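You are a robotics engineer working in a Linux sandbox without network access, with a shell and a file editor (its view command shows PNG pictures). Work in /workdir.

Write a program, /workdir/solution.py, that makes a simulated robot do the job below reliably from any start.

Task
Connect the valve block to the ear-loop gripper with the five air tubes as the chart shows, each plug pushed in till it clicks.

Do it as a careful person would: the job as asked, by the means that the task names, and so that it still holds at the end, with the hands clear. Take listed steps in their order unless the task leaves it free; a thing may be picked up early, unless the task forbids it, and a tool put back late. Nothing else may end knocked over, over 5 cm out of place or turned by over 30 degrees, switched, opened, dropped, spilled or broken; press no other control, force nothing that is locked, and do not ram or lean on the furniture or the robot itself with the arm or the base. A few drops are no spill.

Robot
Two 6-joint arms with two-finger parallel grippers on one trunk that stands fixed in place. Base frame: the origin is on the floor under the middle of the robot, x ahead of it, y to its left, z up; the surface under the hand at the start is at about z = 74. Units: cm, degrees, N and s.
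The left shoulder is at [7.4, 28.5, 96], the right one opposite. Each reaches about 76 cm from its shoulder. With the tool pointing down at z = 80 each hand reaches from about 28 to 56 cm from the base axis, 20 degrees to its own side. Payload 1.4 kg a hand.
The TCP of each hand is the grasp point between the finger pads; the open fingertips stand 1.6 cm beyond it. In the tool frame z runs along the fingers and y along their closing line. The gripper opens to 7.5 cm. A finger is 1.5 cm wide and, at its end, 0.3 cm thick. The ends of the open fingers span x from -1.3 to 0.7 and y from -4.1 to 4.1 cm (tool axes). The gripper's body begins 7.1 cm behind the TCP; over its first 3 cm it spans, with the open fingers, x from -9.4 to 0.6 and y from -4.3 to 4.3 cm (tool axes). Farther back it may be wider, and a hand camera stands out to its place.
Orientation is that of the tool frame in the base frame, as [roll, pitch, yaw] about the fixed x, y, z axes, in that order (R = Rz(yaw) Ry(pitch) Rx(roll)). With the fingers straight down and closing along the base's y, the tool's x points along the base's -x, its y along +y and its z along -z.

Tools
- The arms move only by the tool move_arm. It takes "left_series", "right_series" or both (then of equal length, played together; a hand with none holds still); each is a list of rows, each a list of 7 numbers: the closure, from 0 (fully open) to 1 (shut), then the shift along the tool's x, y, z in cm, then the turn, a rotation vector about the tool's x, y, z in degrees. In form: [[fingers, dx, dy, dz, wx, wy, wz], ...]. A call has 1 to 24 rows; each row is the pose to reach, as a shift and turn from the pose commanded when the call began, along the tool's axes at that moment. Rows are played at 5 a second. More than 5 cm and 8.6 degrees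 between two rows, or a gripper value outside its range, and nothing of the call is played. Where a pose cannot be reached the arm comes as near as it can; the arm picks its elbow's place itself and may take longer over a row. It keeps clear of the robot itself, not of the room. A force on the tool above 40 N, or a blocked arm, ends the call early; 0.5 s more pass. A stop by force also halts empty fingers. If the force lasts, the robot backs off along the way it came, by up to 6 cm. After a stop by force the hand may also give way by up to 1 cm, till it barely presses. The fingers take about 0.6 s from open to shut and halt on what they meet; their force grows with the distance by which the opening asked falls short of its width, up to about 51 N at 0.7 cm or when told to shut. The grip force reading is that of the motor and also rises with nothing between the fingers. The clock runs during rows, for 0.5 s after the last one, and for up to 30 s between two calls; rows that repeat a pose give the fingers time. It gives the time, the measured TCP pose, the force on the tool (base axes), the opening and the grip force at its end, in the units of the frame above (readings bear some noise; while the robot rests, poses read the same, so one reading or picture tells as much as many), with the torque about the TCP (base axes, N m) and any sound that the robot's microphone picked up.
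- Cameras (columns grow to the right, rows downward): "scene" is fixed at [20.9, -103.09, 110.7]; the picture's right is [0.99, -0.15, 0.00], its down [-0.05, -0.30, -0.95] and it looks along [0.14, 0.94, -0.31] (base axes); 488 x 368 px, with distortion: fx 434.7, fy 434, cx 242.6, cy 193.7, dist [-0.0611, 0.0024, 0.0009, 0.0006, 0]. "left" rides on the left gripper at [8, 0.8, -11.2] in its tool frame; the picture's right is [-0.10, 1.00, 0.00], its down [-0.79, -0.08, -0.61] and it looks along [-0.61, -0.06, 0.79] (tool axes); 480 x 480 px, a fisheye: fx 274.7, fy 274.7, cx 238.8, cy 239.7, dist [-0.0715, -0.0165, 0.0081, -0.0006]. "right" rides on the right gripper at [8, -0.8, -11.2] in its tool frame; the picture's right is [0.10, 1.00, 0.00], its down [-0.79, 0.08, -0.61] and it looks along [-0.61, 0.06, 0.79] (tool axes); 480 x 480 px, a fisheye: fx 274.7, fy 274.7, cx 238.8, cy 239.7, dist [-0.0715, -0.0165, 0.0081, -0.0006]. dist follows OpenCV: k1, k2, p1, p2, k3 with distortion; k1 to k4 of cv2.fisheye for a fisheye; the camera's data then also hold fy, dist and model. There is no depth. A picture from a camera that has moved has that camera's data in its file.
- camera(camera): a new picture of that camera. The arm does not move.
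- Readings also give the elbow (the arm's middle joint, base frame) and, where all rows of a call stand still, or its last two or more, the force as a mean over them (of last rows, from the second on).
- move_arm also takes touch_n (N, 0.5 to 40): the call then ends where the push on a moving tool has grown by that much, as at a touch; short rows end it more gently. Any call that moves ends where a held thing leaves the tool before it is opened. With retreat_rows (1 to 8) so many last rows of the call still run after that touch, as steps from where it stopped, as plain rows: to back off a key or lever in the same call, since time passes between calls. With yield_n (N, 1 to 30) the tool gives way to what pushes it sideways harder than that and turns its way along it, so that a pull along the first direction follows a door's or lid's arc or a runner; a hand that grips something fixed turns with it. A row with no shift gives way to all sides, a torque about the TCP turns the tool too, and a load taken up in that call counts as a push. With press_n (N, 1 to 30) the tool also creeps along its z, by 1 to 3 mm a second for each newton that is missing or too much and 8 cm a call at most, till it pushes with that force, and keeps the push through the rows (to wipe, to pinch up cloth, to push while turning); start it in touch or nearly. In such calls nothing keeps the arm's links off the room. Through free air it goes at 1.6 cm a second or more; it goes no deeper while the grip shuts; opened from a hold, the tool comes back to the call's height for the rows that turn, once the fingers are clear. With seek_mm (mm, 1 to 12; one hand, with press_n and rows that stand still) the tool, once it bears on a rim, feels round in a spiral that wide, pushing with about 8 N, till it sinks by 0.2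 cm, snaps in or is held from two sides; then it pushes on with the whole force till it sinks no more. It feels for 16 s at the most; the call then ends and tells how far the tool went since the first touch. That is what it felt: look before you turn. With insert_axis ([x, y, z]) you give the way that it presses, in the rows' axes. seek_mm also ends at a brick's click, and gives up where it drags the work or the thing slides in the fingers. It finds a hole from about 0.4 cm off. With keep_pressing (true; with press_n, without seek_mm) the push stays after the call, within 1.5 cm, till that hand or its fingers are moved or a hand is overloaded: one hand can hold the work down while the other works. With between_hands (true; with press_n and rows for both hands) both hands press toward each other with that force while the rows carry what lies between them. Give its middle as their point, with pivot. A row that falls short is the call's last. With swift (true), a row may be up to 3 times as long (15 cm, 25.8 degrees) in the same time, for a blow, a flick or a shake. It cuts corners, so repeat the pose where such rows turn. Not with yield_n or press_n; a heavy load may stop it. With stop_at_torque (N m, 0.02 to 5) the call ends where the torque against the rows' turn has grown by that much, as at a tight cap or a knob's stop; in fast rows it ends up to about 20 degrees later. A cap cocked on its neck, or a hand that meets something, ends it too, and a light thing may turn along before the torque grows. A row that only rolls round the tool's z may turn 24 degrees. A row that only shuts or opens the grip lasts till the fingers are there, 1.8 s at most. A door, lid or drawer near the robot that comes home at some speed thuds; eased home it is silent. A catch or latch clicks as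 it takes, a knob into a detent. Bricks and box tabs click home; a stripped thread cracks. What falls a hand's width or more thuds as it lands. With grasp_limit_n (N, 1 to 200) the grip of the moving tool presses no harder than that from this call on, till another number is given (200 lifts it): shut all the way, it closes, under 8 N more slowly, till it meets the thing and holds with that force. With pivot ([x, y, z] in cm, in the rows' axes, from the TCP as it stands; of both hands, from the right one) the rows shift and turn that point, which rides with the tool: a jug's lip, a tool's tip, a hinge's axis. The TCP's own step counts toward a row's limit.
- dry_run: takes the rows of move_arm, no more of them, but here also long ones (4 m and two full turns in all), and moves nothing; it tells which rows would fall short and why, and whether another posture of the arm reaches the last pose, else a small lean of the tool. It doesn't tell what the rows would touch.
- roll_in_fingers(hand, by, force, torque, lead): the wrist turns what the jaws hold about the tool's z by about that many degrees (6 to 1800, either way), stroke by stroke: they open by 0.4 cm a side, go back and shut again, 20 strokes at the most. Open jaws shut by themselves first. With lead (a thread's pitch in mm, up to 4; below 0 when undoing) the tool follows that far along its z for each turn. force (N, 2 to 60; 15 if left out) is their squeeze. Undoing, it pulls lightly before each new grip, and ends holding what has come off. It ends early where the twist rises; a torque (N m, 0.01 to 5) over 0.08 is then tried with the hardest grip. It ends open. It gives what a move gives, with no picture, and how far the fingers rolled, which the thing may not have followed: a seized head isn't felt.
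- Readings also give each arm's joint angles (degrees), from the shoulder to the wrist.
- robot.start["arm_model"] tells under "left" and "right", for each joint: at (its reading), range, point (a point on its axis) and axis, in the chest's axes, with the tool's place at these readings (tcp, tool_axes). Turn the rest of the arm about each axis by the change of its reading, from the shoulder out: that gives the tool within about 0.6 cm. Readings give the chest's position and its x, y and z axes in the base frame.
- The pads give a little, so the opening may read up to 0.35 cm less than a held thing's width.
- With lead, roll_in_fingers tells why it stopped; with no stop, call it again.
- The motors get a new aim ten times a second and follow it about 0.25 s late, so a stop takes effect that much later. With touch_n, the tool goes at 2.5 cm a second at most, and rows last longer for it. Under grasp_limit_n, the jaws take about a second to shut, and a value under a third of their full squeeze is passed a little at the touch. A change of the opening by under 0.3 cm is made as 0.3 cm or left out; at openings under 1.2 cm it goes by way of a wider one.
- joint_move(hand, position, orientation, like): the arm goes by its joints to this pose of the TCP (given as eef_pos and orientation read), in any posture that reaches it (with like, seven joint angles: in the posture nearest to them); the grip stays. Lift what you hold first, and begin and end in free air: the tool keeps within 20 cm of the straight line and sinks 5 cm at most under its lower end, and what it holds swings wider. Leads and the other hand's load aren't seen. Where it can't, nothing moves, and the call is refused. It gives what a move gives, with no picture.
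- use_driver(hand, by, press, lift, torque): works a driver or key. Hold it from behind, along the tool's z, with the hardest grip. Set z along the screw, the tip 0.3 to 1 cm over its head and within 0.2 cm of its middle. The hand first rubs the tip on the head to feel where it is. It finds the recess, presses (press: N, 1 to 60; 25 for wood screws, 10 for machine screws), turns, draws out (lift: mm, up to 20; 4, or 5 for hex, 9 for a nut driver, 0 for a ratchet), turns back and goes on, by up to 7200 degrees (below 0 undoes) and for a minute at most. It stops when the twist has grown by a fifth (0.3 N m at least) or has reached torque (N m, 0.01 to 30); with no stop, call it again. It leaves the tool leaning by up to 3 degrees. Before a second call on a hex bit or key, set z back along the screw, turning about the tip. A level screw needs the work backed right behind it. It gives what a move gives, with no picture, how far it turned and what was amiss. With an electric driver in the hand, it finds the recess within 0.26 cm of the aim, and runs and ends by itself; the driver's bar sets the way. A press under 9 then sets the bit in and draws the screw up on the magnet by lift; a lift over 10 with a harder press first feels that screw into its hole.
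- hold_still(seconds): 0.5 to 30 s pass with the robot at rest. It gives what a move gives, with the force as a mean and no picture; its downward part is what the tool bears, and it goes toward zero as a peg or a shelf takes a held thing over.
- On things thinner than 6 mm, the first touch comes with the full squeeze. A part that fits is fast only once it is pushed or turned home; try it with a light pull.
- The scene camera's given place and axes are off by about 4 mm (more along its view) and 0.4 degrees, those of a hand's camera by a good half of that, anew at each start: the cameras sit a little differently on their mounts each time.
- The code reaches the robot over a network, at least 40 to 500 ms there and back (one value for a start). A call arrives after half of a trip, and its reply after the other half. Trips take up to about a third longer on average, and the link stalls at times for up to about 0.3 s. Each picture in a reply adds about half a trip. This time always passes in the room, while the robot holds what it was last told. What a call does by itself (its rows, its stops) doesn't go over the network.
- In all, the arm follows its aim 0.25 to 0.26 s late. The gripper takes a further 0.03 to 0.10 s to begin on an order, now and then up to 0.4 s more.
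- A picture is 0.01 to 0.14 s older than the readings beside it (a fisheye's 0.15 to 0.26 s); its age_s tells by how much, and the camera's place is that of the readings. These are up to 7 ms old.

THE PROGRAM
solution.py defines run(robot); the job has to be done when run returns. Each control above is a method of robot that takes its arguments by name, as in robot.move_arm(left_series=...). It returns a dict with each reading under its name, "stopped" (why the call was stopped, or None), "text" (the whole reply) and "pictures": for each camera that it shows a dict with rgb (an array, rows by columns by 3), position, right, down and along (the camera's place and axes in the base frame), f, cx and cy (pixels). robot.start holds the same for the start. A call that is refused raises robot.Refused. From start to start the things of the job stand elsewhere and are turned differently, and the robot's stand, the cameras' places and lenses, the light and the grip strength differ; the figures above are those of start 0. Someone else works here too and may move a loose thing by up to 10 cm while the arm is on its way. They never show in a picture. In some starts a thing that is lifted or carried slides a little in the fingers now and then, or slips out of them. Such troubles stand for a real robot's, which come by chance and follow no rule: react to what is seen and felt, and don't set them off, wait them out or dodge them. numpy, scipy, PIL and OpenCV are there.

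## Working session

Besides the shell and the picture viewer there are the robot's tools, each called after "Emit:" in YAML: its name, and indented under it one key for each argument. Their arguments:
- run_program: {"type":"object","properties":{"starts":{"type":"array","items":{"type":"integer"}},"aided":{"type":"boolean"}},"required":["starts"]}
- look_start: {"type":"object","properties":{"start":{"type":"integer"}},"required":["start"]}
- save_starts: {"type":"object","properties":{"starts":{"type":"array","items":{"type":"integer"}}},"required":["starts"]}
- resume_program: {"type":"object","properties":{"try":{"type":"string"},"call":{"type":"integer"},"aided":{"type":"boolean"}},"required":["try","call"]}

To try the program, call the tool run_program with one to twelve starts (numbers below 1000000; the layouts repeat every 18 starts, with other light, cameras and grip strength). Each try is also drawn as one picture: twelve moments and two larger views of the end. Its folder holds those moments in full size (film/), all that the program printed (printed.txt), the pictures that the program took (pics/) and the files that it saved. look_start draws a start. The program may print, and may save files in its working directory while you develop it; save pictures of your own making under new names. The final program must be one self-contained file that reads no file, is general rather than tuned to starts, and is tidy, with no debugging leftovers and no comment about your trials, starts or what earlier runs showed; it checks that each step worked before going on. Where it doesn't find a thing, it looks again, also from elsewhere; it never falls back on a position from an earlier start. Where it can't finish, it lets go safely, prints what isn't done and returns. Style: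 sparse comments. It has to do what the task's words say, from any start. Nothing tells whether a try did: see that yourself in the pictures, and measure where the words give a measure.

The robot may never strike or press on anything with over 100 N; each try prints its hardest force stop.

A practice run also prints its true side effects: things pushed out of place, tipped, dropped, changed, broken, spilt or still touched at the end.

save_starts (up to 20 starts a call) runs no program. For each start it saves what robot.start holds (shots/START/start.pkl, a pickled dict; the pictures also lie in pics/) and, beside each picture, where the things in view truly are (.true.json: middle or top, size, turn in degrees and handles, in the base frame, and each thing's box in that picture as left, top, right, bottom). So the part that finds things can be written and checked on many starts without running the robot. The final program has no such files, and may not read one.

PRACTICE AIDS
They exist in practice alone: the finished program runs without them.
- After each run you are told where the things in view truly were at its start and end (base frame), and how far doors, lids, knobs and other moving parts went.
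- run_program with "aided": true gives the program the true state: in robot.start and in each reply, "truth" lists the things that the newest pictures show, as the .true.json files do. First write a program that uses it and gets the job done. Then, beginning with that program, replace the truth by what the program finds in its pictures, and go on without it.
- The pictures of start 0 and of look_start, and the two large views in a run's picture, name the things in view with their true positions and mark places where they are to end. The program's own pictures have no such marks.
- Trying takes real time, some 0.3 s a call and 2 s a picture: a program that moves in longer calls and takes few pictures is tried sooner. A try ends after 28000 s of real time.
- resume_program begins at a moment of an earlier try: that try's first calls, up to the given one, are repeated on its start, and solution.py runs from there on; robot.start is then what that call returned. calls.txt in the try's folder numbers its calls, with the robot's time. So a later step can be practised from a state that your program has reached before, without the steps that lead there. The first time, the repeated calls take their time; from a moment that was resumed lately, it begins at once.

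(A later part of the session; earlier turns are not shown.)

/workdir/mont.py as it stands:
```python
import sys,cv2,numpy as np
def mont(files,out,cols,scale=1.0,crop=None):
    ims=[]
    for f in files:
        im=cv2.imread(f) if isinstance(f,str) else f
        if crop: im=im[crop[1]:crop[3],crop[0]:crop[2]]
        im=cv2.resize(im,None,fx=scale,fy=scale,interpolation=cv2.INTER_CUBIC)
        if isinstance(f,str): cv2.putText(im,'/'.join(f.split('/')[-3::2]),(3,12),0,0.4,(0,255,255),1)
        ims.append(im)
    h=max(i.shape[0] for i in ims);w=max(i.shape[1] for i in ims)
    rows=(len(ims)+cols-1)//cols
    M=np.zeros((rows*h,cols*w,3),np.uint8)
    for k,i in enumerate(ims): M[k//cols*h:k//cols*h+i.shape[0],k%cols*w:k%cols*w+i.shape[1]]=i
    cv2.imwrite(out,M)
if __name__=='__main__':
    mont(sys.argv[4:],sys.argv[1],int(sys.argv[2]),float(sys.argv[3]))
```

Emit:
run_program:
  starts: [200,201,202,203,204,205,206,207,208,209,210,211]

```text
start 200: the program ran to its end; ended at 489 s after 315 calls; force stops 0; side effects: none; picture: runs/029_start200/film.png
truly, at the start (base frame, cm): blue air tube middle [34.8, -15.1, 74.3]; blue plug middle [33.5, 13.7, 74.7], turned 3.0 degrees; blue plug middle [36.1, -43.9, 74.7], turned 3.0 degrees; red air tube middle [42.9, 1.6, 74.3]; red plug middle [43.4, 30.4, 74.7], turned -2.0 degrees; red plug middle [42.1, -27.1, 74.7], turned -8.0 degrees; yellow air tube middle [31.5, -5.1, 74.3]; yellow plug middle [32.1, 23.7, 74.7], turned -1.0 degrees; yellow plug middle [30.9, -33.9, 74.7], turned -1.0 degrees; green air tube middle [45.8, -7.7, 74.3]; green plug middle [45.9, 21.1, 74.7], turned 0.0 degrees; green plug middle [45.7, -36.5, 74.7], turned 0.0 degrees; black air tube middle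 [40.3, -11.4, 74.3]; black plug middle [39.9, 17.4, 74.7], turned 1.0 degrees; black plug middle [41.0, -40.2, 74.7], turned 2.0 degrees
truly, at the end (base frame, cm): blue air tube middle [51.4, -1.5, 80.6]; blue plug middle [54.5, 13.9, 78.7], turned 29.0 degrees; blue plug middle [54.5, -17.3, 78.7], turned 146.0 degrees; red air tube middle [52.4, -5.2, 80.8]; red plug middle [54.5, 9.7, 78.7], turned 27.0 degrees; red plug middle [54.5, -13.1, 78.7], turned -180.0 degrees; yellow air tube middle [51.4, -10.1, 80.5]; yellow plug middle [54.5, 5.5, 78.7], turned 29.0 degrees; yellow plug middle [54.5, -25.7, 78.7], turned -179.0 degrees; green air tube middle [55.0, -14.0, 83.8]; green plug middle [54.5, 1.3, 78.7], turned 30.0 degrees; green plug middle [54.5, -29.9, 78.7], turned -178.0 degrees; black air tube middle [63.4, -14.9, 84.9]; black plug middle [54.5, -2.9, 78.7], turned 30.0 degrees; black plug middle [54.5, -21.5, 78.7], turned 179.0 degrees

start 201: the program ran to its end; ended at 593 s after 450 calls; force stops 0; side effects: none; picture: runs/029_start201/film.png
truly, at the start (base frame, cm): blue air tube middle [34.3, -1.8, 74.3]; blue plug middle [34.1, 27.0, 74.7], turned 0.0 degrees; blue plug middle [34.6, -30.6, 74.7], turned 0.0 degrees; red air tube middle [41.8, -9.9, 74.3]; red plug middle [40.7, 18.8, 74.7], turned 6.0 degrees; red plug middle [41.5, -38.8, 74.7], turned -1.0 degrees; yellow air tube middle [29.3, -0.7, 74.3]; yellow plug middle [29.3, 28.1, 74.7], turned 0.0 degrees; yellow plug middle [29.2, -29.5, 74.7], turned 0.0 degrees; green air tube middle [43.5, -2.6, 74.3]; green plug middle [42.1, 26.2, 74.7], turned -1.0 degrees; green plug middle [44.4, -31.4, 74.7], turned 0.0 degrees; black air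 tube middle [40.9, 3.8, 74.3]; black plug middle [43.3, 32.5, 74.7], turned -3.0 degrees; black plug middle [38.6, -24.9, 74.7], turned -5.0 degrees
truly, at the end (base frame, cm): blue air tube middle [53.1, -3.2, 80.7]; blue plug middle [54.5, 13.9, 78.7], turned 29.0 degrees; blue plug middle [54.5, -17.3, 78.7], turned 121.0 degrees; red air tube middle [51.1, -3.8, 79.0]; red plug middle [54.5, 9.7, 78.8], turned 19.0 degrees; red plug middle [54.5, -13.1, 78.8], turned 157.0 degrees; yellow air tube middle [57.4, -15.8, 81.9]; yellow plug middle [54.5, 5.5, 78.7], turned 29.0 degrees; yellow plug middle [54.5, -25.7, 78.7], turned 179.0 degrees; green air tube middle [56.5, -15.7, 82.6]; green plug middle [54.5, 1.3, 78.7], turned -1.0 degrees; green plug middle [54.5, -29.9, 78.7], turned -121.0 degrees; black air tube middle [50.2, -9.6, 78.5]; black plug middle [54.5, -2.9, 78.7], turned 29.0 degrees; black plug middle [54.5, -21.5, 78.7], turned -88.0 degrees
Trying again: the yellow plug sits badly in the fingers

start 202: the program ran to its end; ended at 751 s after 522 calls; force stops 0; side effects: none; picture: runs/029_start202/film.png
truly, at the start (base frame, cm): blue air tube middle [29.8, -19.8, 74.3]; blue plug middle [28.1, 8.9, 74.7], turned 3.0 degrees; blue plug middle [31.6, -48.5, 74.7], turned 3.0 degrees; red air tube middle [34.9, -7.1, 74.3]; red plug middle [35.0, 21.7, 74.7], turned 0.0 degrees; red plug middle [34.7, -35.9, 74.7], turned 0.0 degrees; yellow air tube middle [24.3, -16.9, 74.3]; yellow plug middle [22.5, 11.8, 74.7], turned 3.0 degrees; yellow plug middle [26.0, -45.7, 74.7], turned 3.0 degrees; green air tube middle [43.0, -11.4, 74.3]; green plug middle [44.3, 17.3, 74.7], turned -2.0 degrees; green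 plug middle [41.8, -40.2, 74.7], turned -2.0 degrees; black air tube middle [32.1, -13.4, 74.3]; black plug middle [31.2, 15.4, 74.7], turned 2.0 degrees; black plug middle [33.0, -42.1, 74.7], turned 2.0 degrees
truly, at the end (base frame, cm): blue air tube middle [49.1, -2.9, 82.0]; blue plug middle [49.5, 8.9, 78.7], turned 28.0 degrees; blue plug middle [49.5, -22.3, 78.7], turned -59.0 degrees; red air tube middle [48.4, -9.5, 79.2]; red plug middle [49.5, 4.7, 78.7], turned 28.0 degrees; red plug middle [49.5, -18.1, 78.7], turned 121.0 degrees; yellow air tube middle [47.4, -16.3, 81.3]; yellow plug middle [49.5, 0.5, 78.7], turned 28.0 degrees; yellow plug middle [49.5, -30.7, 78.7], turned 120.0 degrees; green air tube middle [48.5, -18.7, 81.3]; green plug middle [49.5, -3.7, 78.7], turned 29.0 degrees; green plug middle [49.5, -34.9, 78.7], turned -149.0 degrees; black air tube middle [51.6, -21.2, 82.1]; black plug middle [49.5, -7.9, 78.7], turned 30.0 degrees; black plug middle [49.5, -26.5, 78.7], turned 121.0 degrees; tube chart middle [73.2, -22.4, 87.3], turned -97.0 degrees
Trying again: the black plug does not find its port
Trying again: the fingers do not get round the yellow plug

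start 203: the program ran to its end; ended at 714 s after 588 calls; force stops 0; side effects: none; picture: runs/029_start203/film.png
truly, at the start (base frame, cm): blue air tube middle [30.0, 7.5, 74.3]; blue plug middle [32.6, 36.2, 74.7], turned -5.0 degrees; blue plug middle [27.4, -21.2, 74.7], turned -5.0 degrees; red air tube middle [36.7, -6.9, 74.3]; red plug middle [37.0, 21.9, 74.7], turned -1.0 degrees; red plug middle [36.4, -35.7, 74.7], turned -1.0 degrees; yellow air tube middle [25.5, -7.1, 74.3]; yellow plug middle [25.4, 21.6, 74.7], turned 0.0 degrees; yellow plug middle [25.6, -36.0, 74.7], turned 0.0 degrees; green air tube middle [43.1, -3.1, 74.3]; green plug middle [45.6, 25.6, 74.7], turned -4.0 degrees; green plug middle [40.8, -31.6, 74.7], turned 1.0 degrees; black air tube middle [42.4, 4.1, 74.4]; black plug middle [41.8, 32.9, 74.7], turned 0.0 degrees; black plug middle [43.3, -24.5, 74.7], turned 9.0 degrees
truly, at the end (base frame, cm): blue air tube middle [47.4, 2.4, 80.5]; blue plug middle [49.5, 18.9, 78.7], turned 30.0 degrees; blue plug middle [49.5, -12.3, 78.7], turned 153.0 degrees; red air tube middle [44.8, 2.5, 79.1]; red plug middle [49.5, 14.7, 78.7], turned 31.0 degrees; red plug middle [49.5, -8.1, 78.7], turned 157.0 degrees; yellow air tube middle [48.1, -5.9, 81.1]; yellow plug middle [49.5, 10.5, 78.7], turned 30.0 degrees; yellow plug middle [49.5, -20.7, 78.7], turned -178.0 degrees; green air tube middle [48.6, -6.5, 81.1]; green plug middle [49.5, 6.3, 78.7], turned 30.0 degrees; green plug middle [47.9, -18.1, 79.0], turned -88.0 degrees; black air tube middle [48.5, -8.4, 80.5]; black plug middle [49.5, 2.1, 78.7], turned 29.0 degrees; black plug middle [49.5, -16.5, 78.7], turned -120.0 degrees
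Trying again: the fingers do not get round the black plug
Trying again: the fingers do not get round the black plug
Trying again: the black plug does not stay put
Trying again: the grip on the black plug reads 2.35 cm
Trying again: no hand gets at the green plug for the gripper block
Trying again: no hand gets at the green plug for the gripper block
Trying again: no hand gets at the green plug for the gripper block
Trying again: no hand gets at the green plug for the gripper block
Trying again: no hand gets at the green plug for the gripper block
Trying again: no hand gets at the green plug for the gripper block
Trying again: no hand gets at the green plug for the gripper block
Trying again: no hand gets at the green plug for the gripper block
Trying again: no hand gets at the green plug for the gripper block
Trying again: no hand gets at the green plug for the gripper block
Not done: the green tube at the gripper block

start 204: the program ran to its end; ended at 679 s after 471 calls; force stops 0; side effects: none; picture: runs/029_start204/film.png
truly, at the start (base frame, cm): blue air tube middle [35.3, 4.1, 74.4]; blue plug middle [38.3, 32.0, 74.7], turned -15.0 degrees; blue plug middle [33.7, -24.1, 74.7], turned -6.0 degrees; red air tube middle [42.1, -3.0, 74.3]; red plug middle [42.1, 25.8, 74.7], turned 0.0 degrees; red plug middle [42.1, -31.8, 74.7], turned 0.0 degrees; yellow air tube middle [34.2, 10.2, 74.5]; yellow plug middle [36.2, 38.0, 74.7], turned -20.0 degrees; yellow plug middle [35.8, -18.0, 74.7], turned -7.0 degrees; green air tube middle [46.5, -1.8, 74.3]; green plug middle [46.0, 27.0, 74.7], turned 1.0 degrees; green plug middle [47.0, -30.6, 74.7], turned 1.0 degrees; black air tube middle [38.6, -11.1, 74.3]; black plug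 middle [38.4, 17.7, 74.7], turned 0.0 degrees; black plug middle [38.8, -39.9, 74.7], turned 0.0 degrees
truly, at the end (base frame, cm): blue air tube middle [50.7, -0.5, 80.5]; blue plug middle [54.5, 18.9, 78.7], turned 0.0 degrees; blue plug middle [54.5, -12.3, 78.7], turned -179.0 degrees; red air tube middle [49.3, 2.4, 80.1]; red plug middle [54.5, 14.7, 78.7], turned 26.0 degrees; red plug middle [54.5, -8.1, 78.7], turned -179.0 degrees; yellow air tube middle [51.1, -5.4, 81.1]; yellow plug middle [54.5, 10.5, 78.7], turned 59.0 degrees; yellow plug middle [54.5, -20.7, 78.7], turned -86.0 degrees; green air tube middle [50.7, -9.7, 80.1]; green plug middle [54.5, 6.3, 78.7], turned 30.0 degrees; green plug middle [54.5, -24.9, 78.7], turned 95.0 degrees; black air tube middle [47.4, -5.8, 80.6]; black plug middle [54.5, 2.1, 78.7], turned 28.0 degrees; black plug middle [54.5, -16.5, 78.7], turned 60.0 degrees

start 205: the program ran to its end; ended at 544 s after 338 calls; force stops 1, the hardest at 40 N; side effects: none; picture: runs/029_start205/film.png
truly, at the start (base frame, cm): blue air tube middle [32.0, -21.2, 74.3]; blue plug middle [29.8, 7.5, 74.7], turned 4.0 degrees; blue plug middle [33.9, -49.9, 74.7], turned 4.0 degrees; red air tube middle [44.2, -6.0, 74.4]; red plug middle [44.1, 22.7, 74.7], turned -2.0 degrees; red plug middle [42.8, -34.6, 74.7], turned -4.0 degrees; yellow air tube middle [24.4, -5.5, 74.3]; yellow plug middle [23.7, 23.3, 74.7], turned 1.0 degrees; yellow plug middle [25.0, -34.3, 74.7], turned 1.0 degrees; green air tube middle [42.2, -11.6, 74.3]; green plug middle [47.2, 16.3, 74.7], turned -14.0 degrees; green plug middle [40.7, -40.1, 74.7], turned -8.0 degrees; black air tube middle [36.0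, -3.7, 74.3]; black plug middle [39.6, 24.9, 74.7], turned -7.0 degrees; black plug middle [30.6, -31.8, 74.7], turned -23.0 degrees; tube chart middle [71.2, -15.7, 87.3], turned -93.0 degrees
truly, at the end (base frame, cm): blue air tube middle [44.1, -7.8, 79.9]; blue plug middle [49.5, 8.9, 78.7], turned 28.0 degrees; blue plug middle [49.5, -22.3, 78.8], turned 119.0 degrees; red air tube middle [45.1, -9.4, 79.5]; red plug middle [49.5, 4.7, 78.7], turned -1.0 degrees; red plug middle [49.5, -18.1, 78.7], turned -178.0 degrees; yellow air tube middle [45.8, -14.6, 81.7]; yellow plug middle [49.5, 0.5, 78.7], turned 29.0 degrees; yellow plug middle [49.5, -30.7, 78.7], turned 118.0 degrees; green air tube middle [50.3, -19.9, 83.9]; green plug middle [49.5, -3.7, 78.7], turned 30.0 degrees; green plug middle [49.5, -34.9, 78.7], turned 180.0 degrees; black air tube middle [47.8, -17.3, 81.6]; black plug middle [49.5, -7.9, 78.7], turned 29.0 degrees; black plug middle [49.5, -26.5, 78.7], turned -120.0 degrees; tube chart middle [71.2, -15.7, 87.3], turned -93.0 degrees

start 206: the program ran to its end; ended at 491 s after 358 calls; force stops 0; side effects: none; picture: runs/029_start206/film.png
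truly, at the start (base frame, cm): blue air tube middle [31.5, 6.7, 74.3]; blue plug middle [31.1, 35.4, 74.7], turned 2.0 degrees; blue plug middle [30.1, -22.0, 74.7], turned -6.0 degrees; red air tube middle [45.9, -12.4, 74.4]; red plug middle [41.5, 15.9, 74.7], turned 1.0 degrees; red plug middle [51.4, -40.6, 74.7], turned 10.0 degrees; yellow air tube middle [27.4, -4.2, 74.3]; yellow plug middle [28.3, 24.6, 74.7], turned -2.0 degrees; yellow plug middle [26.6, -33.0, 74.7], turned -2.0 degrees; green air tube middle [44.2, -3.3, 74.3]; green plug middle [46.6, 25.1, 74.7], turned 3.0 degrees; green plug middle [41.6, -31.9, 74.7], turned -7.0 degrees; black air tube middle [36.1, -3.9, 74.3]; black plug middle [39.8, 24.7, 74.7], turned -7.0 degrees; black plug middle [32.2, -32.5, 74.7], turned -9.0 degrees
truly, at the end (base frame, cm): blue air tube middle [52.0, 3.5, 80.6]; blue plug middle [54.5, 18.9, 78.7], turned 30.0 degrees; blue plug middle [54.5, -12.3, 78.7], turned 145.0 degrees; red air tube middle [57.5, -1.2, 80.4]; red plug middle [54.5, 14.7, 78.7], turned 28.0 degrees; red plug middle [54.5, -8.1, 78.7], turned 152.0 degrees; yellow air tube middle [50.9, -4.7, 80.6]; yellow plug middle [54.5, 10.5, 78.7], turned 30.0 degrees; yellow plug middle [54.5, -20.7, 78.7], turned 150.0 degrees; green air tube middle [53.6, -9.7, 82.9]; green plug middle [54.5, 6.3, 78.7], turned 29.0 degrees; green plug middle [54.5, -24.9, 78.7], turned 179.0 degrees; black air tube middle [51.2, -10.1, 80.6]; black plug middle [54.5, 2.1, 78.7], turned 28.0 degrees; black plug middle [54.5, -16.5, 78.7], turned -179.0 degrees

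start 207: the program ran to its end; ended at 709 s after 465 calls; force stops 0; side effects: none; picture: runs/029_start207/film.png
truly, at the start (base frame, cm): blue air tube middle [25.6, -4.1, 74.3]; blue plug middle [28.5, 24.6, 74.7], turned -6.0 degrees; blue plug middle [22.7, -32.7, 74.7], turned -6.0 degrees; red air tube middle [32.4, -10.0, 74.3]; red plug middle [32.8, 18.8, 74.7], turned -1.0 degrees; red plug middle [32.0, -38.8, 74.7], turned -1.0 degrees; yellow air tube middle [19.3, -12.5, 74.3]; yellow plug middle [18.2, 16.3, 74.7], turned 2.0 degrees; yellow plug middle [20.4, -41.3, 74.7], turned 2.0 degrees; green air tube middle [37.6, -8.7, 74.3]; green plug middle [39.1, 20.0, 74.7], turned -3.0 degrees; green plug middle [36.1, -37.5, 74.7], turned -3.0 degrees; black air tube middle [33.6, -22.0, 74.3]; black plug middle [33.9, 6.8, 74.7], turned -1.0 degrees; black plug middle [33.4, -50.8, 74.7], turned -1.0 degrees; tube chart middle [65.5, -11.7, 87.3], turned -92.0 degrees
truly, at the end (base frame, cm): blue air tube middle [39.7, -6.0, 80.2]; blue plug middle [44.5, 8.9, 78.7], turned 32.0 degrees; blue plug middle [44.5, -22.3, 78.7], turned 179.0 degrees; red air tube middle [41.5, -7.8, 80.6]; red plug middle [44.5, 4.7, 78.7], turned 30.0 degrees; red plug middle [44.5, -18.1, 78.7], turned -179.0 degrees; yellow air tube middle [40.8, -14.5, 80.3]; yellow plug middle [44.5, 0.5, 78.7], turned 26.0 degrees; yellow plug middle [44.5, -30.7, 78.7], turned 150.0 degrees; green air tube middle [43.3, -19.0, 81.4]; green plug middle [44.5, -3.7, 78.7], turned 28.0 degrees; green plug middle [44.5, -34.9, 78.7], turned -147.0 degrees; black air tube middle [53.4, -20.3, 85.2]; black plug middle [44.5, -7.9, 78.7], turned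 29.0 degrees; black plug middle [44.5, -26.5, 78.7], turned 179.0 degrees; tube chart middle [65.5, -11.7, 87.3], turned -92.0 degrees
Trying again: a move was stopped: the robot is in its own way

start 208: the program ran to its end; ended at 562 s after 335 calls; force stops 0; side effects: none; picture: runs/029_start208/film.png
truly, at the start (base frame, cm): blue air tube middle [29.5, -15.0, 74.3]; blue plug middle [29.0, 13.8, 74.7], turned 2.0 degrees; blue plug middle [28.8, -43.7, 74.7], turned 0.0 degrees; red air tube middle [39.6, -1.5, 74.3]; red plug middle [42.5, 27.1, 74.7], turned -6.0 degrees; red plug middle [36.7, -30.1, 74.7], turned -2.0 degrees; yellow air tube middle [27.6, -16.8, 74.5]; yellow plug middle [25.3, 11.9, 74.7], turned 0.0 degrees; yellow plug middle [31.7, -45.3, 74.7], turned -172.0 degrees; green air tube middle [34.9, 4.3, 74.3]; green plug middle [28.8, 32.3, 74.7], turned 11.0 degrees; green plug middle [39.9, -23.8, 74.7], turned 9.0 degrees; black air tube middle [36.3, -4.4, 74.4]; black plug middle [38.3, 23.4, 74.7], turned 16.0 degrees; black plug middle [33.4, -32.6, 74.7], turned 7.0 degrees
truly, at the end (base frame, cm): blue air tube middle [43.5, -1.4, 82.0]; blue plug middle [49.5, 13.9, 78.7], turned 29.0 degrees; blue plug middle [49.5, -17.3, 78.7], turned 120.0 degrees; red air tube middle [48.1, -4.4, 79.3]; red plug middle [49.5, 9.7, 78.7], turned 30.0 degrees; red plug middle [49.5, -13.1, 78.7], turned 120.0 degrees; yellow air tube middle [44.6, -11.0, 81.4]; yellow plug middle [49.5, 5.5, 78.7], turned 89.0 degrees; yellow plug middle [49.5, -25.7, 78.7], turned 61.0 degrees; green air tube middle [48.2, -12.5, 81.2]; green plug middle [49.5, 1.3, 78.7], turned 29.0 degrees; green plug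 middle [49.5, -29.9, 78.7], turned 179.0 degrees; black air tube middle [43.8, -13.8, 79.8]; black plug middle [49.5, -2.9, 78.7], turned 28.0 degrees; black plug middle [49.5, -21.5, 78.7], turned -142.0 degrees

start 209: the program ran to its end; ended at 652 s after 421 calls; force stops 0; side effects: none; picture: runs/029_start209/film.png
truly, at the start (base frame, cm): blue air tube middle [24.2, -6.8, 74.3]; blue plug middle [24.3, 22.0, 74.7], turned 0.0 degrees; blue plug middle [24.0, -35.6, 74.7], turned 0.0 degrees; red air tube middle [36.1, -17.7, 74.4]; red plug middle [33.8, 9.2, 74.7], turned -25.0 degrees; red plug middle [41.2, -45.2, 74.7], turned 4.0 degrees; yellow air tube middle [18.7, -0.6, 74.3]; yellow plug middle [17.8, 28.2, 74.7], turned 2.0 degrees; yellow plug middle [19.5, -29.4, 74.7], turned 2.0 degrees; green air tube middle [36.6, -1.3, 74.3]; green plug middle [36.6, 27.3, 74.7], turned -2.0 degrees; green plug middle [35.8, -29.4, 74.7], turned 12.0 degrees; black air tube middle [30.6, -13.7, 74.3]; black plug middle [28.4, 15.0, 74.7], turned 4.0 degrees; black plug middle [32.7, -42.4, 74.7], turned 4.0 degrees; tube chart middle [66.1, 0.1, 87.3], turned -84.0 degrees
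truly, at the end (base frame, cm): blue air tube middle [41.9, -3.7, 80.0]; blue plug middle [44.5, 13.9, 78.7], turned 28.0 degrees; blue plug middle [44.5, -17.3, 78.7], turned 144.0 degrees; red air tube middle [44.5, -6.8, 81.5]; red plug middle [44.5, 9.7, 78.7], turned 34.0 degrees; red plug middle [44.5, -13.1, 78.7], turned 123.0 degrees; yellow air tube middle [42.6, -11.1, 82.1]; yellow plug middle [44.5, 5.5, 78.7], turned 29.0 degrees; yellow plug middle [44.5, -25.7, 78.7], turned 152.0 degrees; green air tube middle [41.4, -14.3, 80.4]; green plug middle [44.5, 1.3, 78.7], turned 30.0 degrees; green plug middle [44.5, -29.9, 78.7], turned -146.0 degrees; black air tube middle [44.1, -15.2, 81.3]; black plug middle [44.5, -2.9, 78.7], turned 30.0 degrees; black plug middle [44.5, -21.5, 78.8], turned -160.0 degrees; tube chart middle [66.1, 0.1, 87.3], turned -84.0 degrees
Trying again: a move was stopped: the robot is in its own way
Trying again: a move was stopped: the robot is in its own way

start 210: the program ran to its end; ended at 725 s after 519 calls; force stops 1, the hardest at 40 N; side effects: none; picture: runs/029_start210/film.png
truly, at the start (base frame, cm): blue air tube middle [23.3, -4.8, 74.3]; blue plug middle [23.7, 24.0, 74.7], turned -1.0 degrees; blue plug middle [23.0, -33.5, 74.7], turned -1.0 degrees; red air tube middle [28.9, 5.4, 74.3]; red plug middle [27.5, 34.1, 74.7], turned 3.0 degrees; red plug middle [30.6, -23.4, 74.7], turned 3.0 degrees; yellow air tube middle [18.1, 1.9, 74.3]; yellow plug middle [19.5, 30.7, 74.7], turned -3.0 degrees; yellow plug middle [16.8, -26.8, 74.7], turned -3.0 degrees; green air tube middle [34.1, 1.5, 74.3]; green plug middle [31.7, 30.2, 74.7], turned 5.0 degrees; green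 plug middle [36.5, -27.2, 74.7], turned 5.0 degrees; black air tube middle [31.5, -12.2, 74.4]; black plug middle [22.5, 14.7, 74.7], turned 26.0 degrees; black plug middle [36.4, -40.5, 74.7], turned 9.0 degrees; tube chart middle [68.2, 0.1, 87.3], turned -100.0 degrees
truly, at the end (base frame, cm): blue air tube middle [42.9, 0.7, 81.0]; blue plug middle [44.5, 18.9, 78.7], turned -152.0 degrees; blue plug middle [44.6, -12.3, 78.7], turned -35.0 degrees; red air tube middle [38.8, 3.3, 79.6]; red plug middle [44.5, 14.7, 78.8], turned 27.0 degrees; red plug middle [44.5, -8.1, 78.7], turned 161.0 degrees; yellow air tube middle [38.9, -4.6, 79.8]; yellow plug middle [44.5, 10.5, 78.7], turned 25.0 degrees; yellow plug middle [44.5, -20.7, 78.7], turned 180.0 degrees; green air tube middle [43.2, -9.8, 82.1]; green plug middle [44.5, 6.3, 78.7], turned 29.0 degrees; green plug middle [44.5, -24.9, 78.7], turned -178.0 degrees; black air tube middle [42.2, -13.2, 81.1]; black plug middle [44.5, 2.1, 78.7], turned 35.0 degrees; black plug middle [44.5, -16.5, 78.7], turned -153.0 degrees; tube chart middle [68.2, 0.1, 87.3], turned -100.0 degrees
Trying again: the grip on the yellow plug reads 0.0 cm
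Trying again: a move was stopped: the robot is in its own way
Trying again: the grip on the yellow plug reads 0.19 cm

start 211: the program ran to its end; ended at 716 s after 404 calls; force stops 0; side effects: none; picture: runs/029_start211/film.png
truly, at the start (base frame, cm): blue air tube middle [25.0, 6.5, 74.3]; blue plug middle [22.5, 35.1, 74.7], turned 4.0 degrees; blue plug middle [32.4, -20.6, 74.7], turned 33.0 degrees; red air tube middle [37.4, 3.7, 74.3]; red plug middle [38.1, 32.5, 74.7], turned -1.0 degrees; red plug middle [36.7, -25.1, 74.7], turned -1.0 degrees; yellow air tube middle [26.4, -5.2, 74.3]; yellow plug middle [25.7, 23.5, 74.7], turned 1.0 degrees; yellow plug middle [27.0, -34.0, 74.7], turned 2.0 degrees; green air tube middle [41.0, -6.2, 74.3]; green plug middle [39.3, 22.6, 74.7], turned 3.0 degrees; green plug middle [42.7, -34.9, 74.7], turned 3.0 degrees; black air tube middle [32.5, -4.2, 74.3]; black plug middle [30.3, 24.6, 74.7], turned 4.0 degrees; black plug middle [34.8, -32.9, 74.7], turned 3.0 degrees
truly, at the end (base frame, cm): blue air tube middle [44.7, 4.1, 80.3]; blue plug middle [49.5, 18.9, 78.7], turned 30.0 degrees; blue plug middle [49.5, -12.3, 78.7], turned 119.0 degrees; red air tube middle [46.8, 0.0, 80.4]; red plug middle [49.5, 14.7, 78.7], turned 30.0 degrees; red plug middle [49.5, -8.1, 78.7], turned 179.0 degrees; yellow air tube middle [46.9, -5.0, 81.1]; yellow plug middle [49.5, 10.5, 78.7], turned 30.0 degrees; yellow plug middle [49.5, -20.7, 78.7], turned 150.0 degrees; green air tube middle [46.8, -9.2, 81.1]; green plug middle [49.5, 6.3, 78.7], turned 29.0 degrees; green plug middle [49.5, -24.9, 78.7], turned 120.0 degrees; black air tube middle [47.2, -11.1, 80.3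]; black plug middle [49.5, 2.1, 78.7], turned 29.0 degrees; black plug middle [49.5, -16.5, 78.7], turned 180.0 degrees
```

View /workdir/runs/029_start203/film.png

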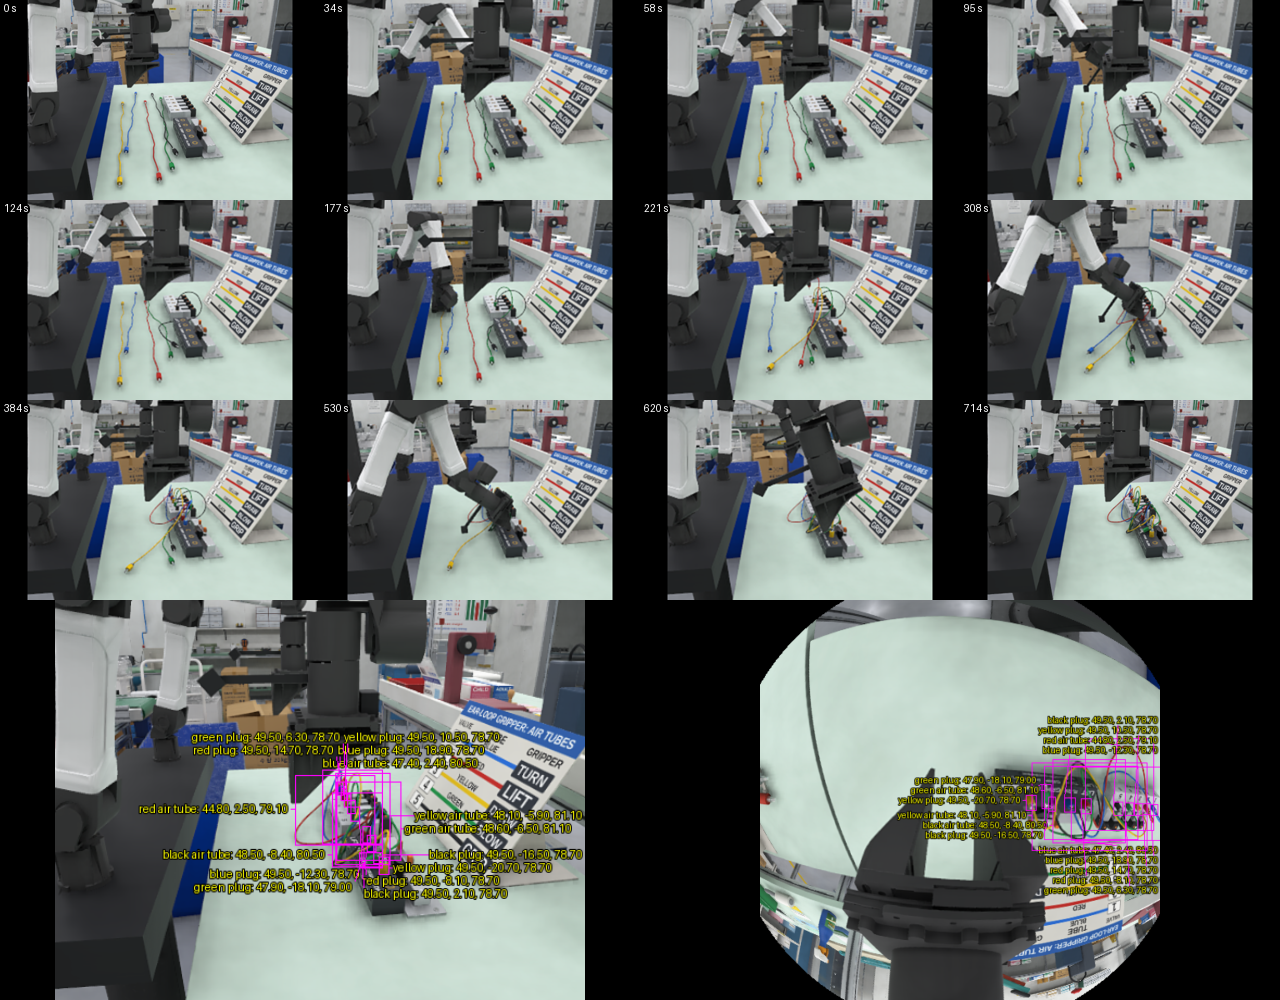

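```bash
cd /workdir; ls runs/029_start203 runs/029_start203/film; ls runs/029_start203/pics | grep png | wc -l; ls runs/029_start203/pics | grep png | tail -150 | tr '\n' ' '; sed -n 1,12p runs/029_start203/calls.txt | cut -c1-200; cat pv.py
```

```text
runs/029_start203:
calls.txt
film
film.png
pics
printed.txt
solution.py

runs/029_start203/film:
00_0s.png
01_34s.png
02_58s.png
03_95s.png
04_124s.png
05_177s.png
06_221s.png
07_308s.png
08_384s.png
09_530s.png
10_620s.png
11_714s.png
284
346_right.png 352_left.png 353_right.png 355_right.png 358_right.png 360_right.png 370_left.png 371_right.png 373_right.png 376_right.png 378_right.png 390_left.png 391_right.png 394_right.png 396_right.png 398_right.png 408_left.png 409_right.png 412_right.png 414_right.png 416_right.png 418_right.png 421_right.png 423_right.png 425_right.png 427_right.png 432_right.png 435_right.png 439_left.png 440_right.png 442_right.png 444_right.png 446_right.png 449_right.png 451_right.png 454_right.png 456_right.png 459_right.png 462_right.png 466_left.png 467_right.png 469_left.png 470_right.png 472_left.png 473_right.png 475_left.png 476_right.png 478_left.png 479_right.png 482_left.png 483_right.png 485_left.png 486_right.png 488_left.png 489_right.png 491_left.png 492_right.png 494_left.png 495_right.png 497_left.png 498_right.png 500_left.png 501_right.png 503_left.png 504_right.png 506_left.png 507_right.png 509_left.png 510_right.png 512_left.png 513_right.png 515_left.png 516_right.png 518_left.png 519_right.png 521_left.png 522_right.png 525_left.png 526_right.png 529_left.png 531_left.png 534_right.png 536_right.png 538_right.png 540_left.png 541_right.png 543_left.png 544_right.png 546_left.png 547_right.png 549_left.png 550_right.png 552_left.png 553_right.png 555_left.png 556_right.png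 558_left.png 559_right.png 562_left.png 563_right.png 565_left.png 566_right.png 568_left.png 569_right.png 571_left.png 572_right.png 574_left.png 575_right.png 577_left.png 578_right.png 580_left.png 581_right.png 583_left.png 584_right.png 586_left.png 587_right.png 589_left.png 590_right.png 592_left.png 593_right.png 595_left.png 596_right.png 598_left.png 599_right.png 601_left.png 602_right.png 604_left.png 605_right.png 608_left.png 609_right.png 611_left.png 612_right.png 614_left.png 615_right.png 617_left.png 618_right.png 620_left.png 621_right.png 623_left.png 624_right.png 626_left.png 627_right.png 629_left.png 630_right.png 632_left.png 633_right.png 635_left.png 636_right.png 638_left.png 639_right.png 1 1.4 s move_arm
2 1.5 s camera
3 2.1 s camera
4 4.0 s move_arm
5 4.1 s camera
6 4.3 s camera
7 6.1 s move_arm
8 6.2 s camera
9 6.4 s camera
10 8.4 s move_arm
11 8.5 s camera
12 8.8 s camera
# usage: pv.py cols scale [crop=x0,y0,x1,y1] run:call,call ...
import sys,pickle,glob,cv2,numpy as np,os
from mont import mont
def files(run):
    L=[e for e in pickle.load(open(f'/workdir/runs/{run}/log.pkl','rb')) if e[0]=='pic']
    F=[f for f in sorted(glob.glob(f'/workdir/runs/{run}/pics/*.png'),key=lambda f:int(os.path.basename(f).split('_')[0])) if not os.path.basename(f).startswith('000')]
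    return list(zip(L,F[-len(L):] if len(F)>len(L) and 'res' in sys.argv else F))
if __name__=='__main__':
    cols,scale=int(sys.argv[1]),float(sys.argv[2]); crop=None; ims=[]
    for a in sys.argv[3:]:
        if a.startswith('crop='): crop=[int(v) for v in a[5:].split(',')]; continue
        if a=='res': continue
        run,calls=a.split(':'); P=files(run)
        for c in calls.split(','):
            e,f=min(P,key=lambda p:abs(p[0][1]-int(c))); im=cv2.imread(f)
            if crop: im=im[crop[1]:crop[3],crop[0]:crop[2]]
            im=cv2.resize(im,None,fx=scale,fy=scale,interpolation=cv2.INTER_CUBIC); cv2.putText(im,f'{run[4:]}:{e[1]}',(3,12),0,0.45,(0,255,255),1); ims.append(im)
    mont(ims,'/workdir/v/a.png',cols)
```

```bash
cd /workdir; cat > pf.py <<'E'
# usage: pf.py cols scale [crop=..] run:num,num (file numbers, no log needed)
import sys,glob,cv2,os
from mont import mont
cols,scale=int(sys.argv[1]),float(sys.argv[2]); crop=None; ims=[]
for a in sys.argv[3:]:
    if a.startswith('crop='): crop=[int(v) for v in a[5:].split(',')]; continue
    run,calls=a.split(':'); F={int(os.path.basename(f).split('_')[0]):f for f in glob.glob(f'/workdir/runs/{run}/pics/*.png')}
    for c in calls.split(','):
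        k=min(F,key=lambda k:abs(k-int(c))); im=cv2.imread(F[k])
        if crop: im=im[crop[1]:crop[3],crop[0]:crop[2]]
        im=cv2.resize(im,None,fx=scale,fy=scale,interpolation=cv2.INTER_CUBIC); cv2.putText(im,f'{run[-3:]}:{k}',(3,12),0,0.45,(0,255,255),1); ims.append(im)
mont(ims,'/workdir/v/a.png',cols)
E
python3 pf.py 4 0.8 029_start203:353,371,391,409,412,416,418,421,423,427,435,440
```

```text
(no output)
```

View /workdir/v/a.png

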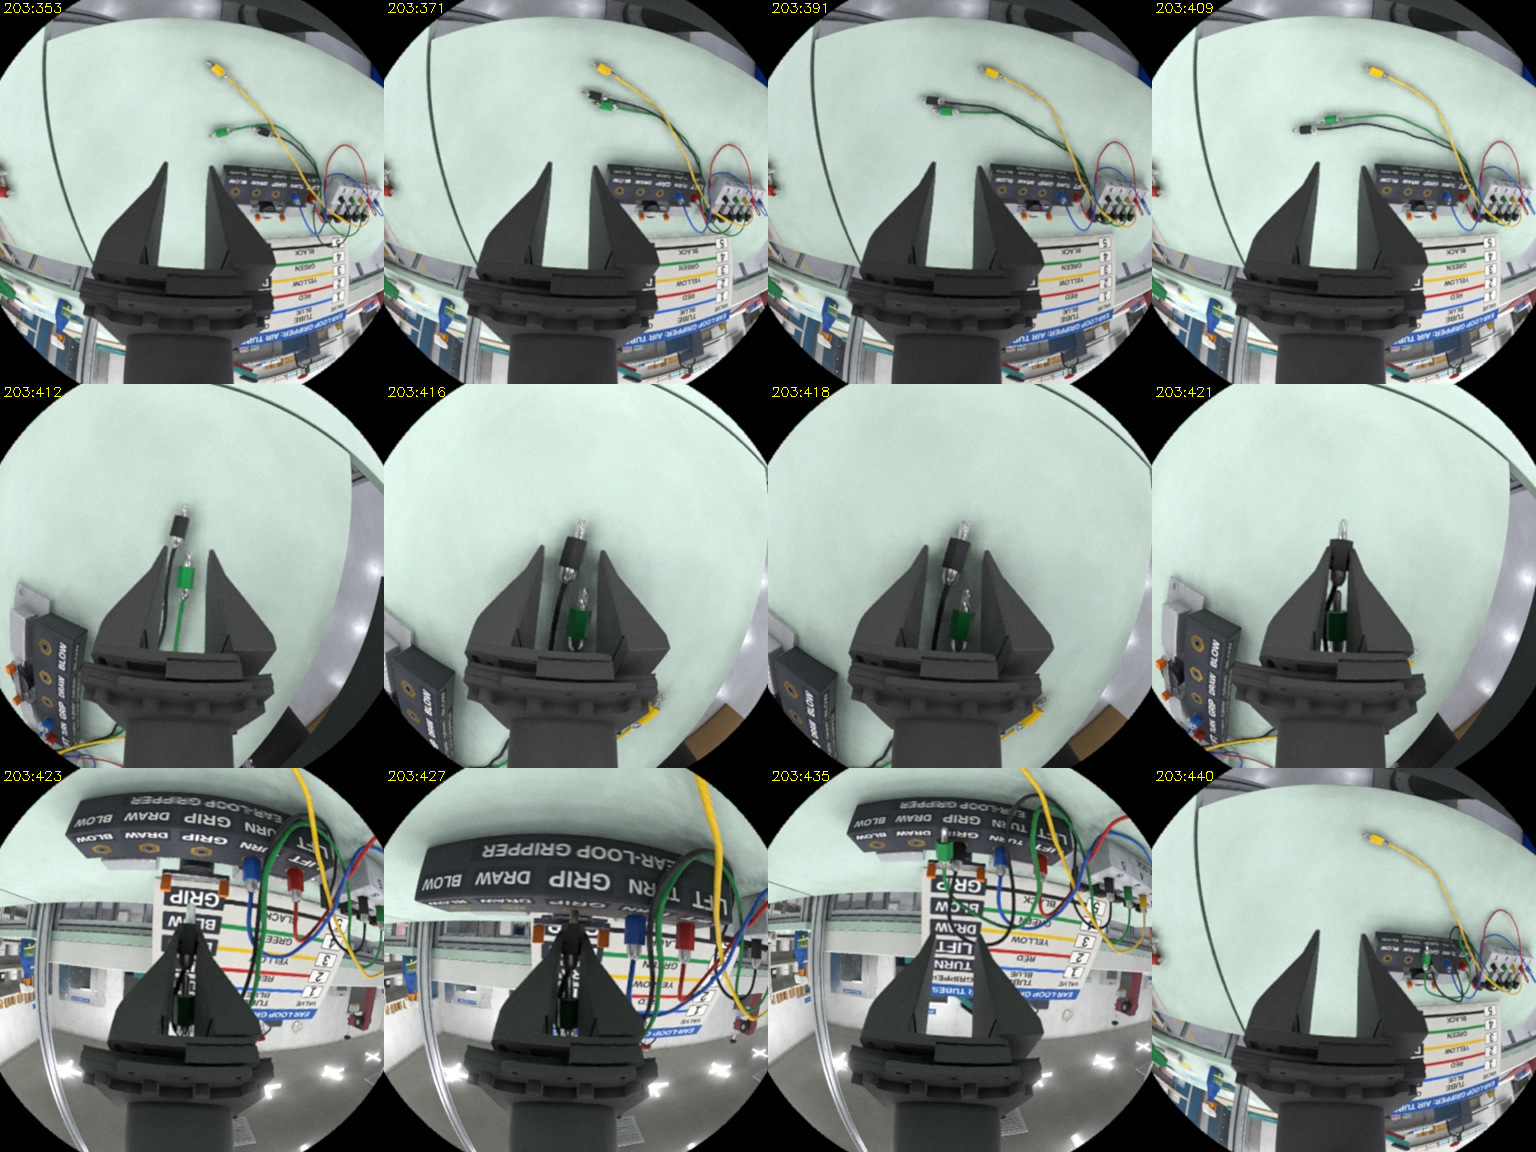

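```bash
cd /workdir; ls runs/029_start203/pics | grep png | sort -n | awk -F_ '$1>270 && $1<362' | tr '\n' ' '; python3 pf.py 4 0.8 029_start203:330,346,355,358,360,373,376,378,394,396,398,414
```

```text
271_left.png 272_right.png 274_right.png 276_right.png 279_right.png 282_right.png 284_right.png 286_right.png 288_right.png 292_right.png 295_right.png 299_left.png 300_right.png 302_right.png 304_right.png 307_right.png 309_right.png 311_right.png 313_right.png 315_right.png 317_right.png 319_right.png 325_left.png 326_right.png 328_right.png 330_right.png 332_right.png 334_right.png 336_right.png 338_right.png 342_left.png 343_right.png 346_right.png 352_left.png 353_right.png 355_right.png 358_right.png 360_right.png 
```

View /workdir/v/a.png

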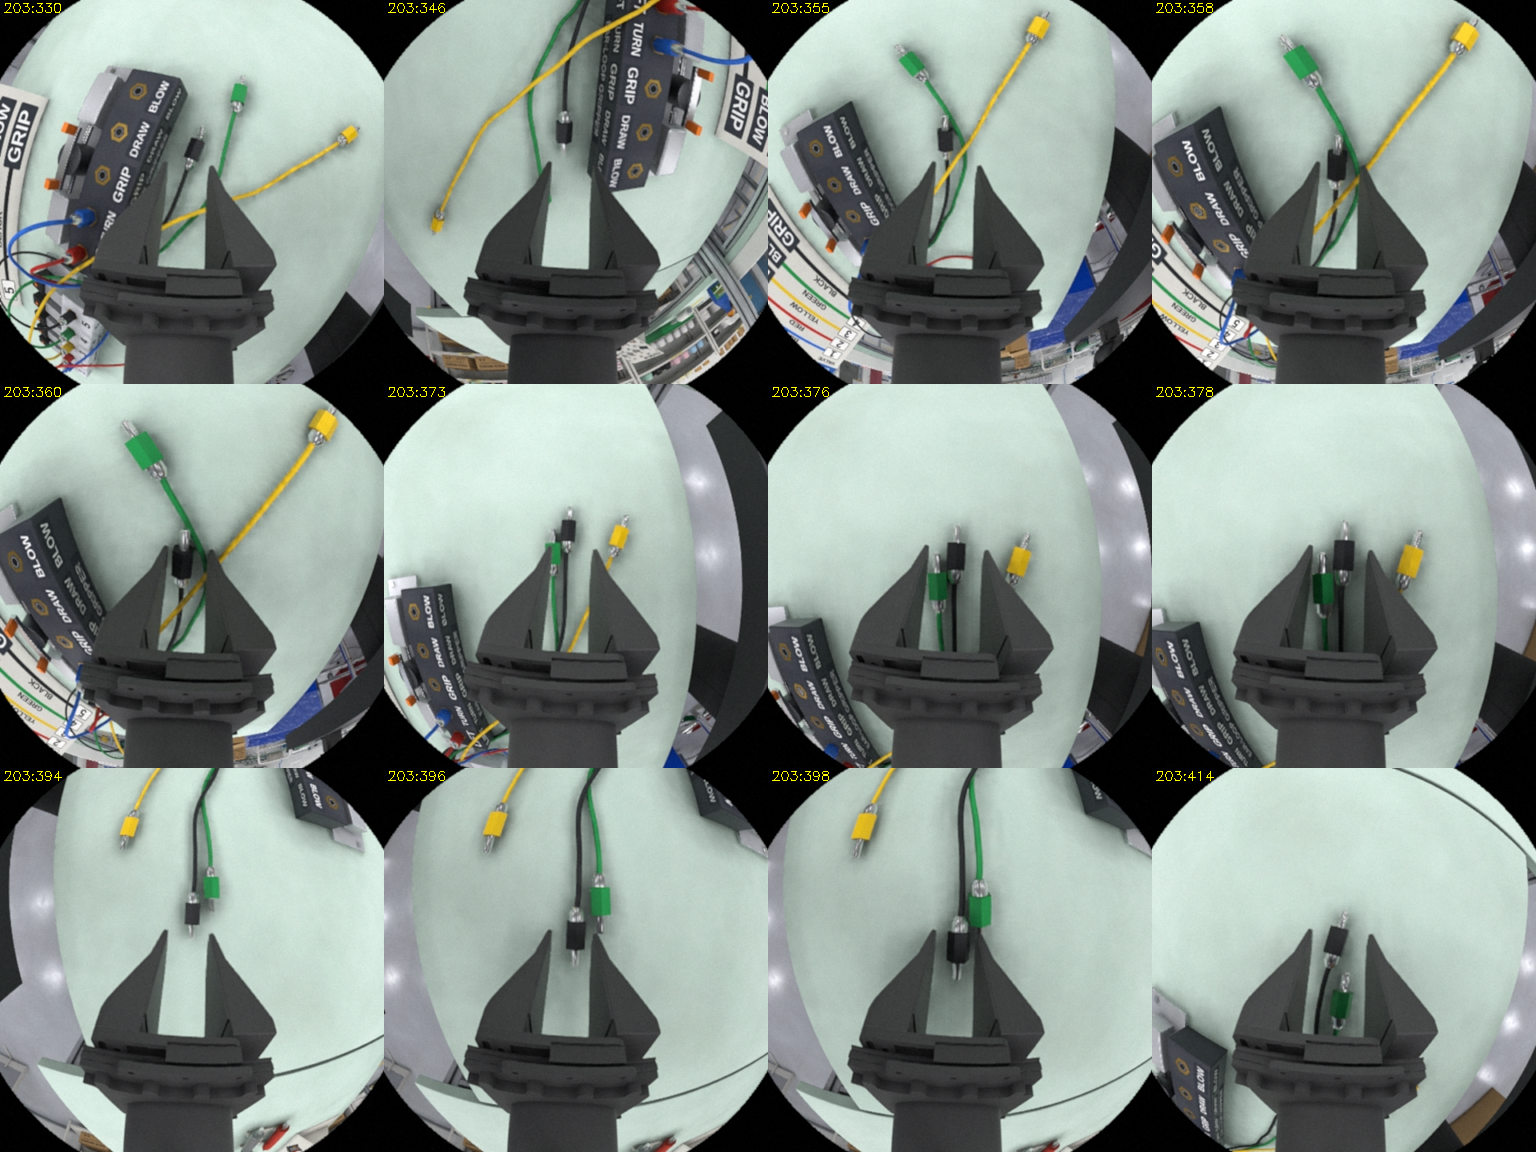

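```bash
cd /workdir; cat res.py; python3 build.py
```

```text
# usage: res.py RUN CALL [extra.py]  -> solution.py that restores the job's state of that call
import sys,pickle,base64,subprocess
run,call=sys.argv[1],int(sys.argv[2])
L=pickle.load(open(f'/workdir/runs/{run}/log.pkl','rb'))
S=[e for e in L if e[0]=='state' and e[1]<=call][-1]; print('state of call',S[1])
qs={}
for e in L:
    if e[0]=='move' and e[1]<=call: txt=e[2]
code=f'''
def restore(robot):
    d=pickle.loads(base64.b64decode({base64.b64encode(S[2])!r}))
    job=Job.__new__(Job); job.link=Link(robot); job.arms=[]
    for side,kind,s in zip(("left","right"),("valve","gripper"),d["arms"]):
        a=Arm.__new__(Arm); a.link,a.side,a.block,a.sign=job.link,side,Block(kind),1 if side=="left" else -1
        for k,v in s.items():
            if k not in ("home","mount","block"): setattr(a,k,v)
        a.home,a.mount,a.block.pose=Pose(*s["home"]),Pose(*s["mount"]),Pose(*s["block"]); a.sightings=[]; a.miss=0; a.misfits=s.get("misfits",[0.0])
        r={{}}
        for l in {txt!r}.splitlines():
            if l.startswith(side+"_") and ": " in l:
                k,v=l.split(": ",1)
                try: r[k]=eval(v)
                except Exception: pass
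        a.note(r); job.arms.append(a)
    arms=job.arms
    job.reset(); job.arms=arms; job.seated=d["seated"]; DBG.calls={call}
    job.prepare=lambda:None
    return job
def run(robot):
    job=restore(robot); DBG.begin(job)
    try: body(job)
    except Trouble as t: print("Stopped:",t)
    finally: DBG.end(job)
def body(job): job.work()
'''
open('/workdir/_res.py','w').write(code)
subprocess.run(['python3','/workdir/build.py','_res.py']+sys.argv[3:],cwd='/workdir')
91806 6434
```

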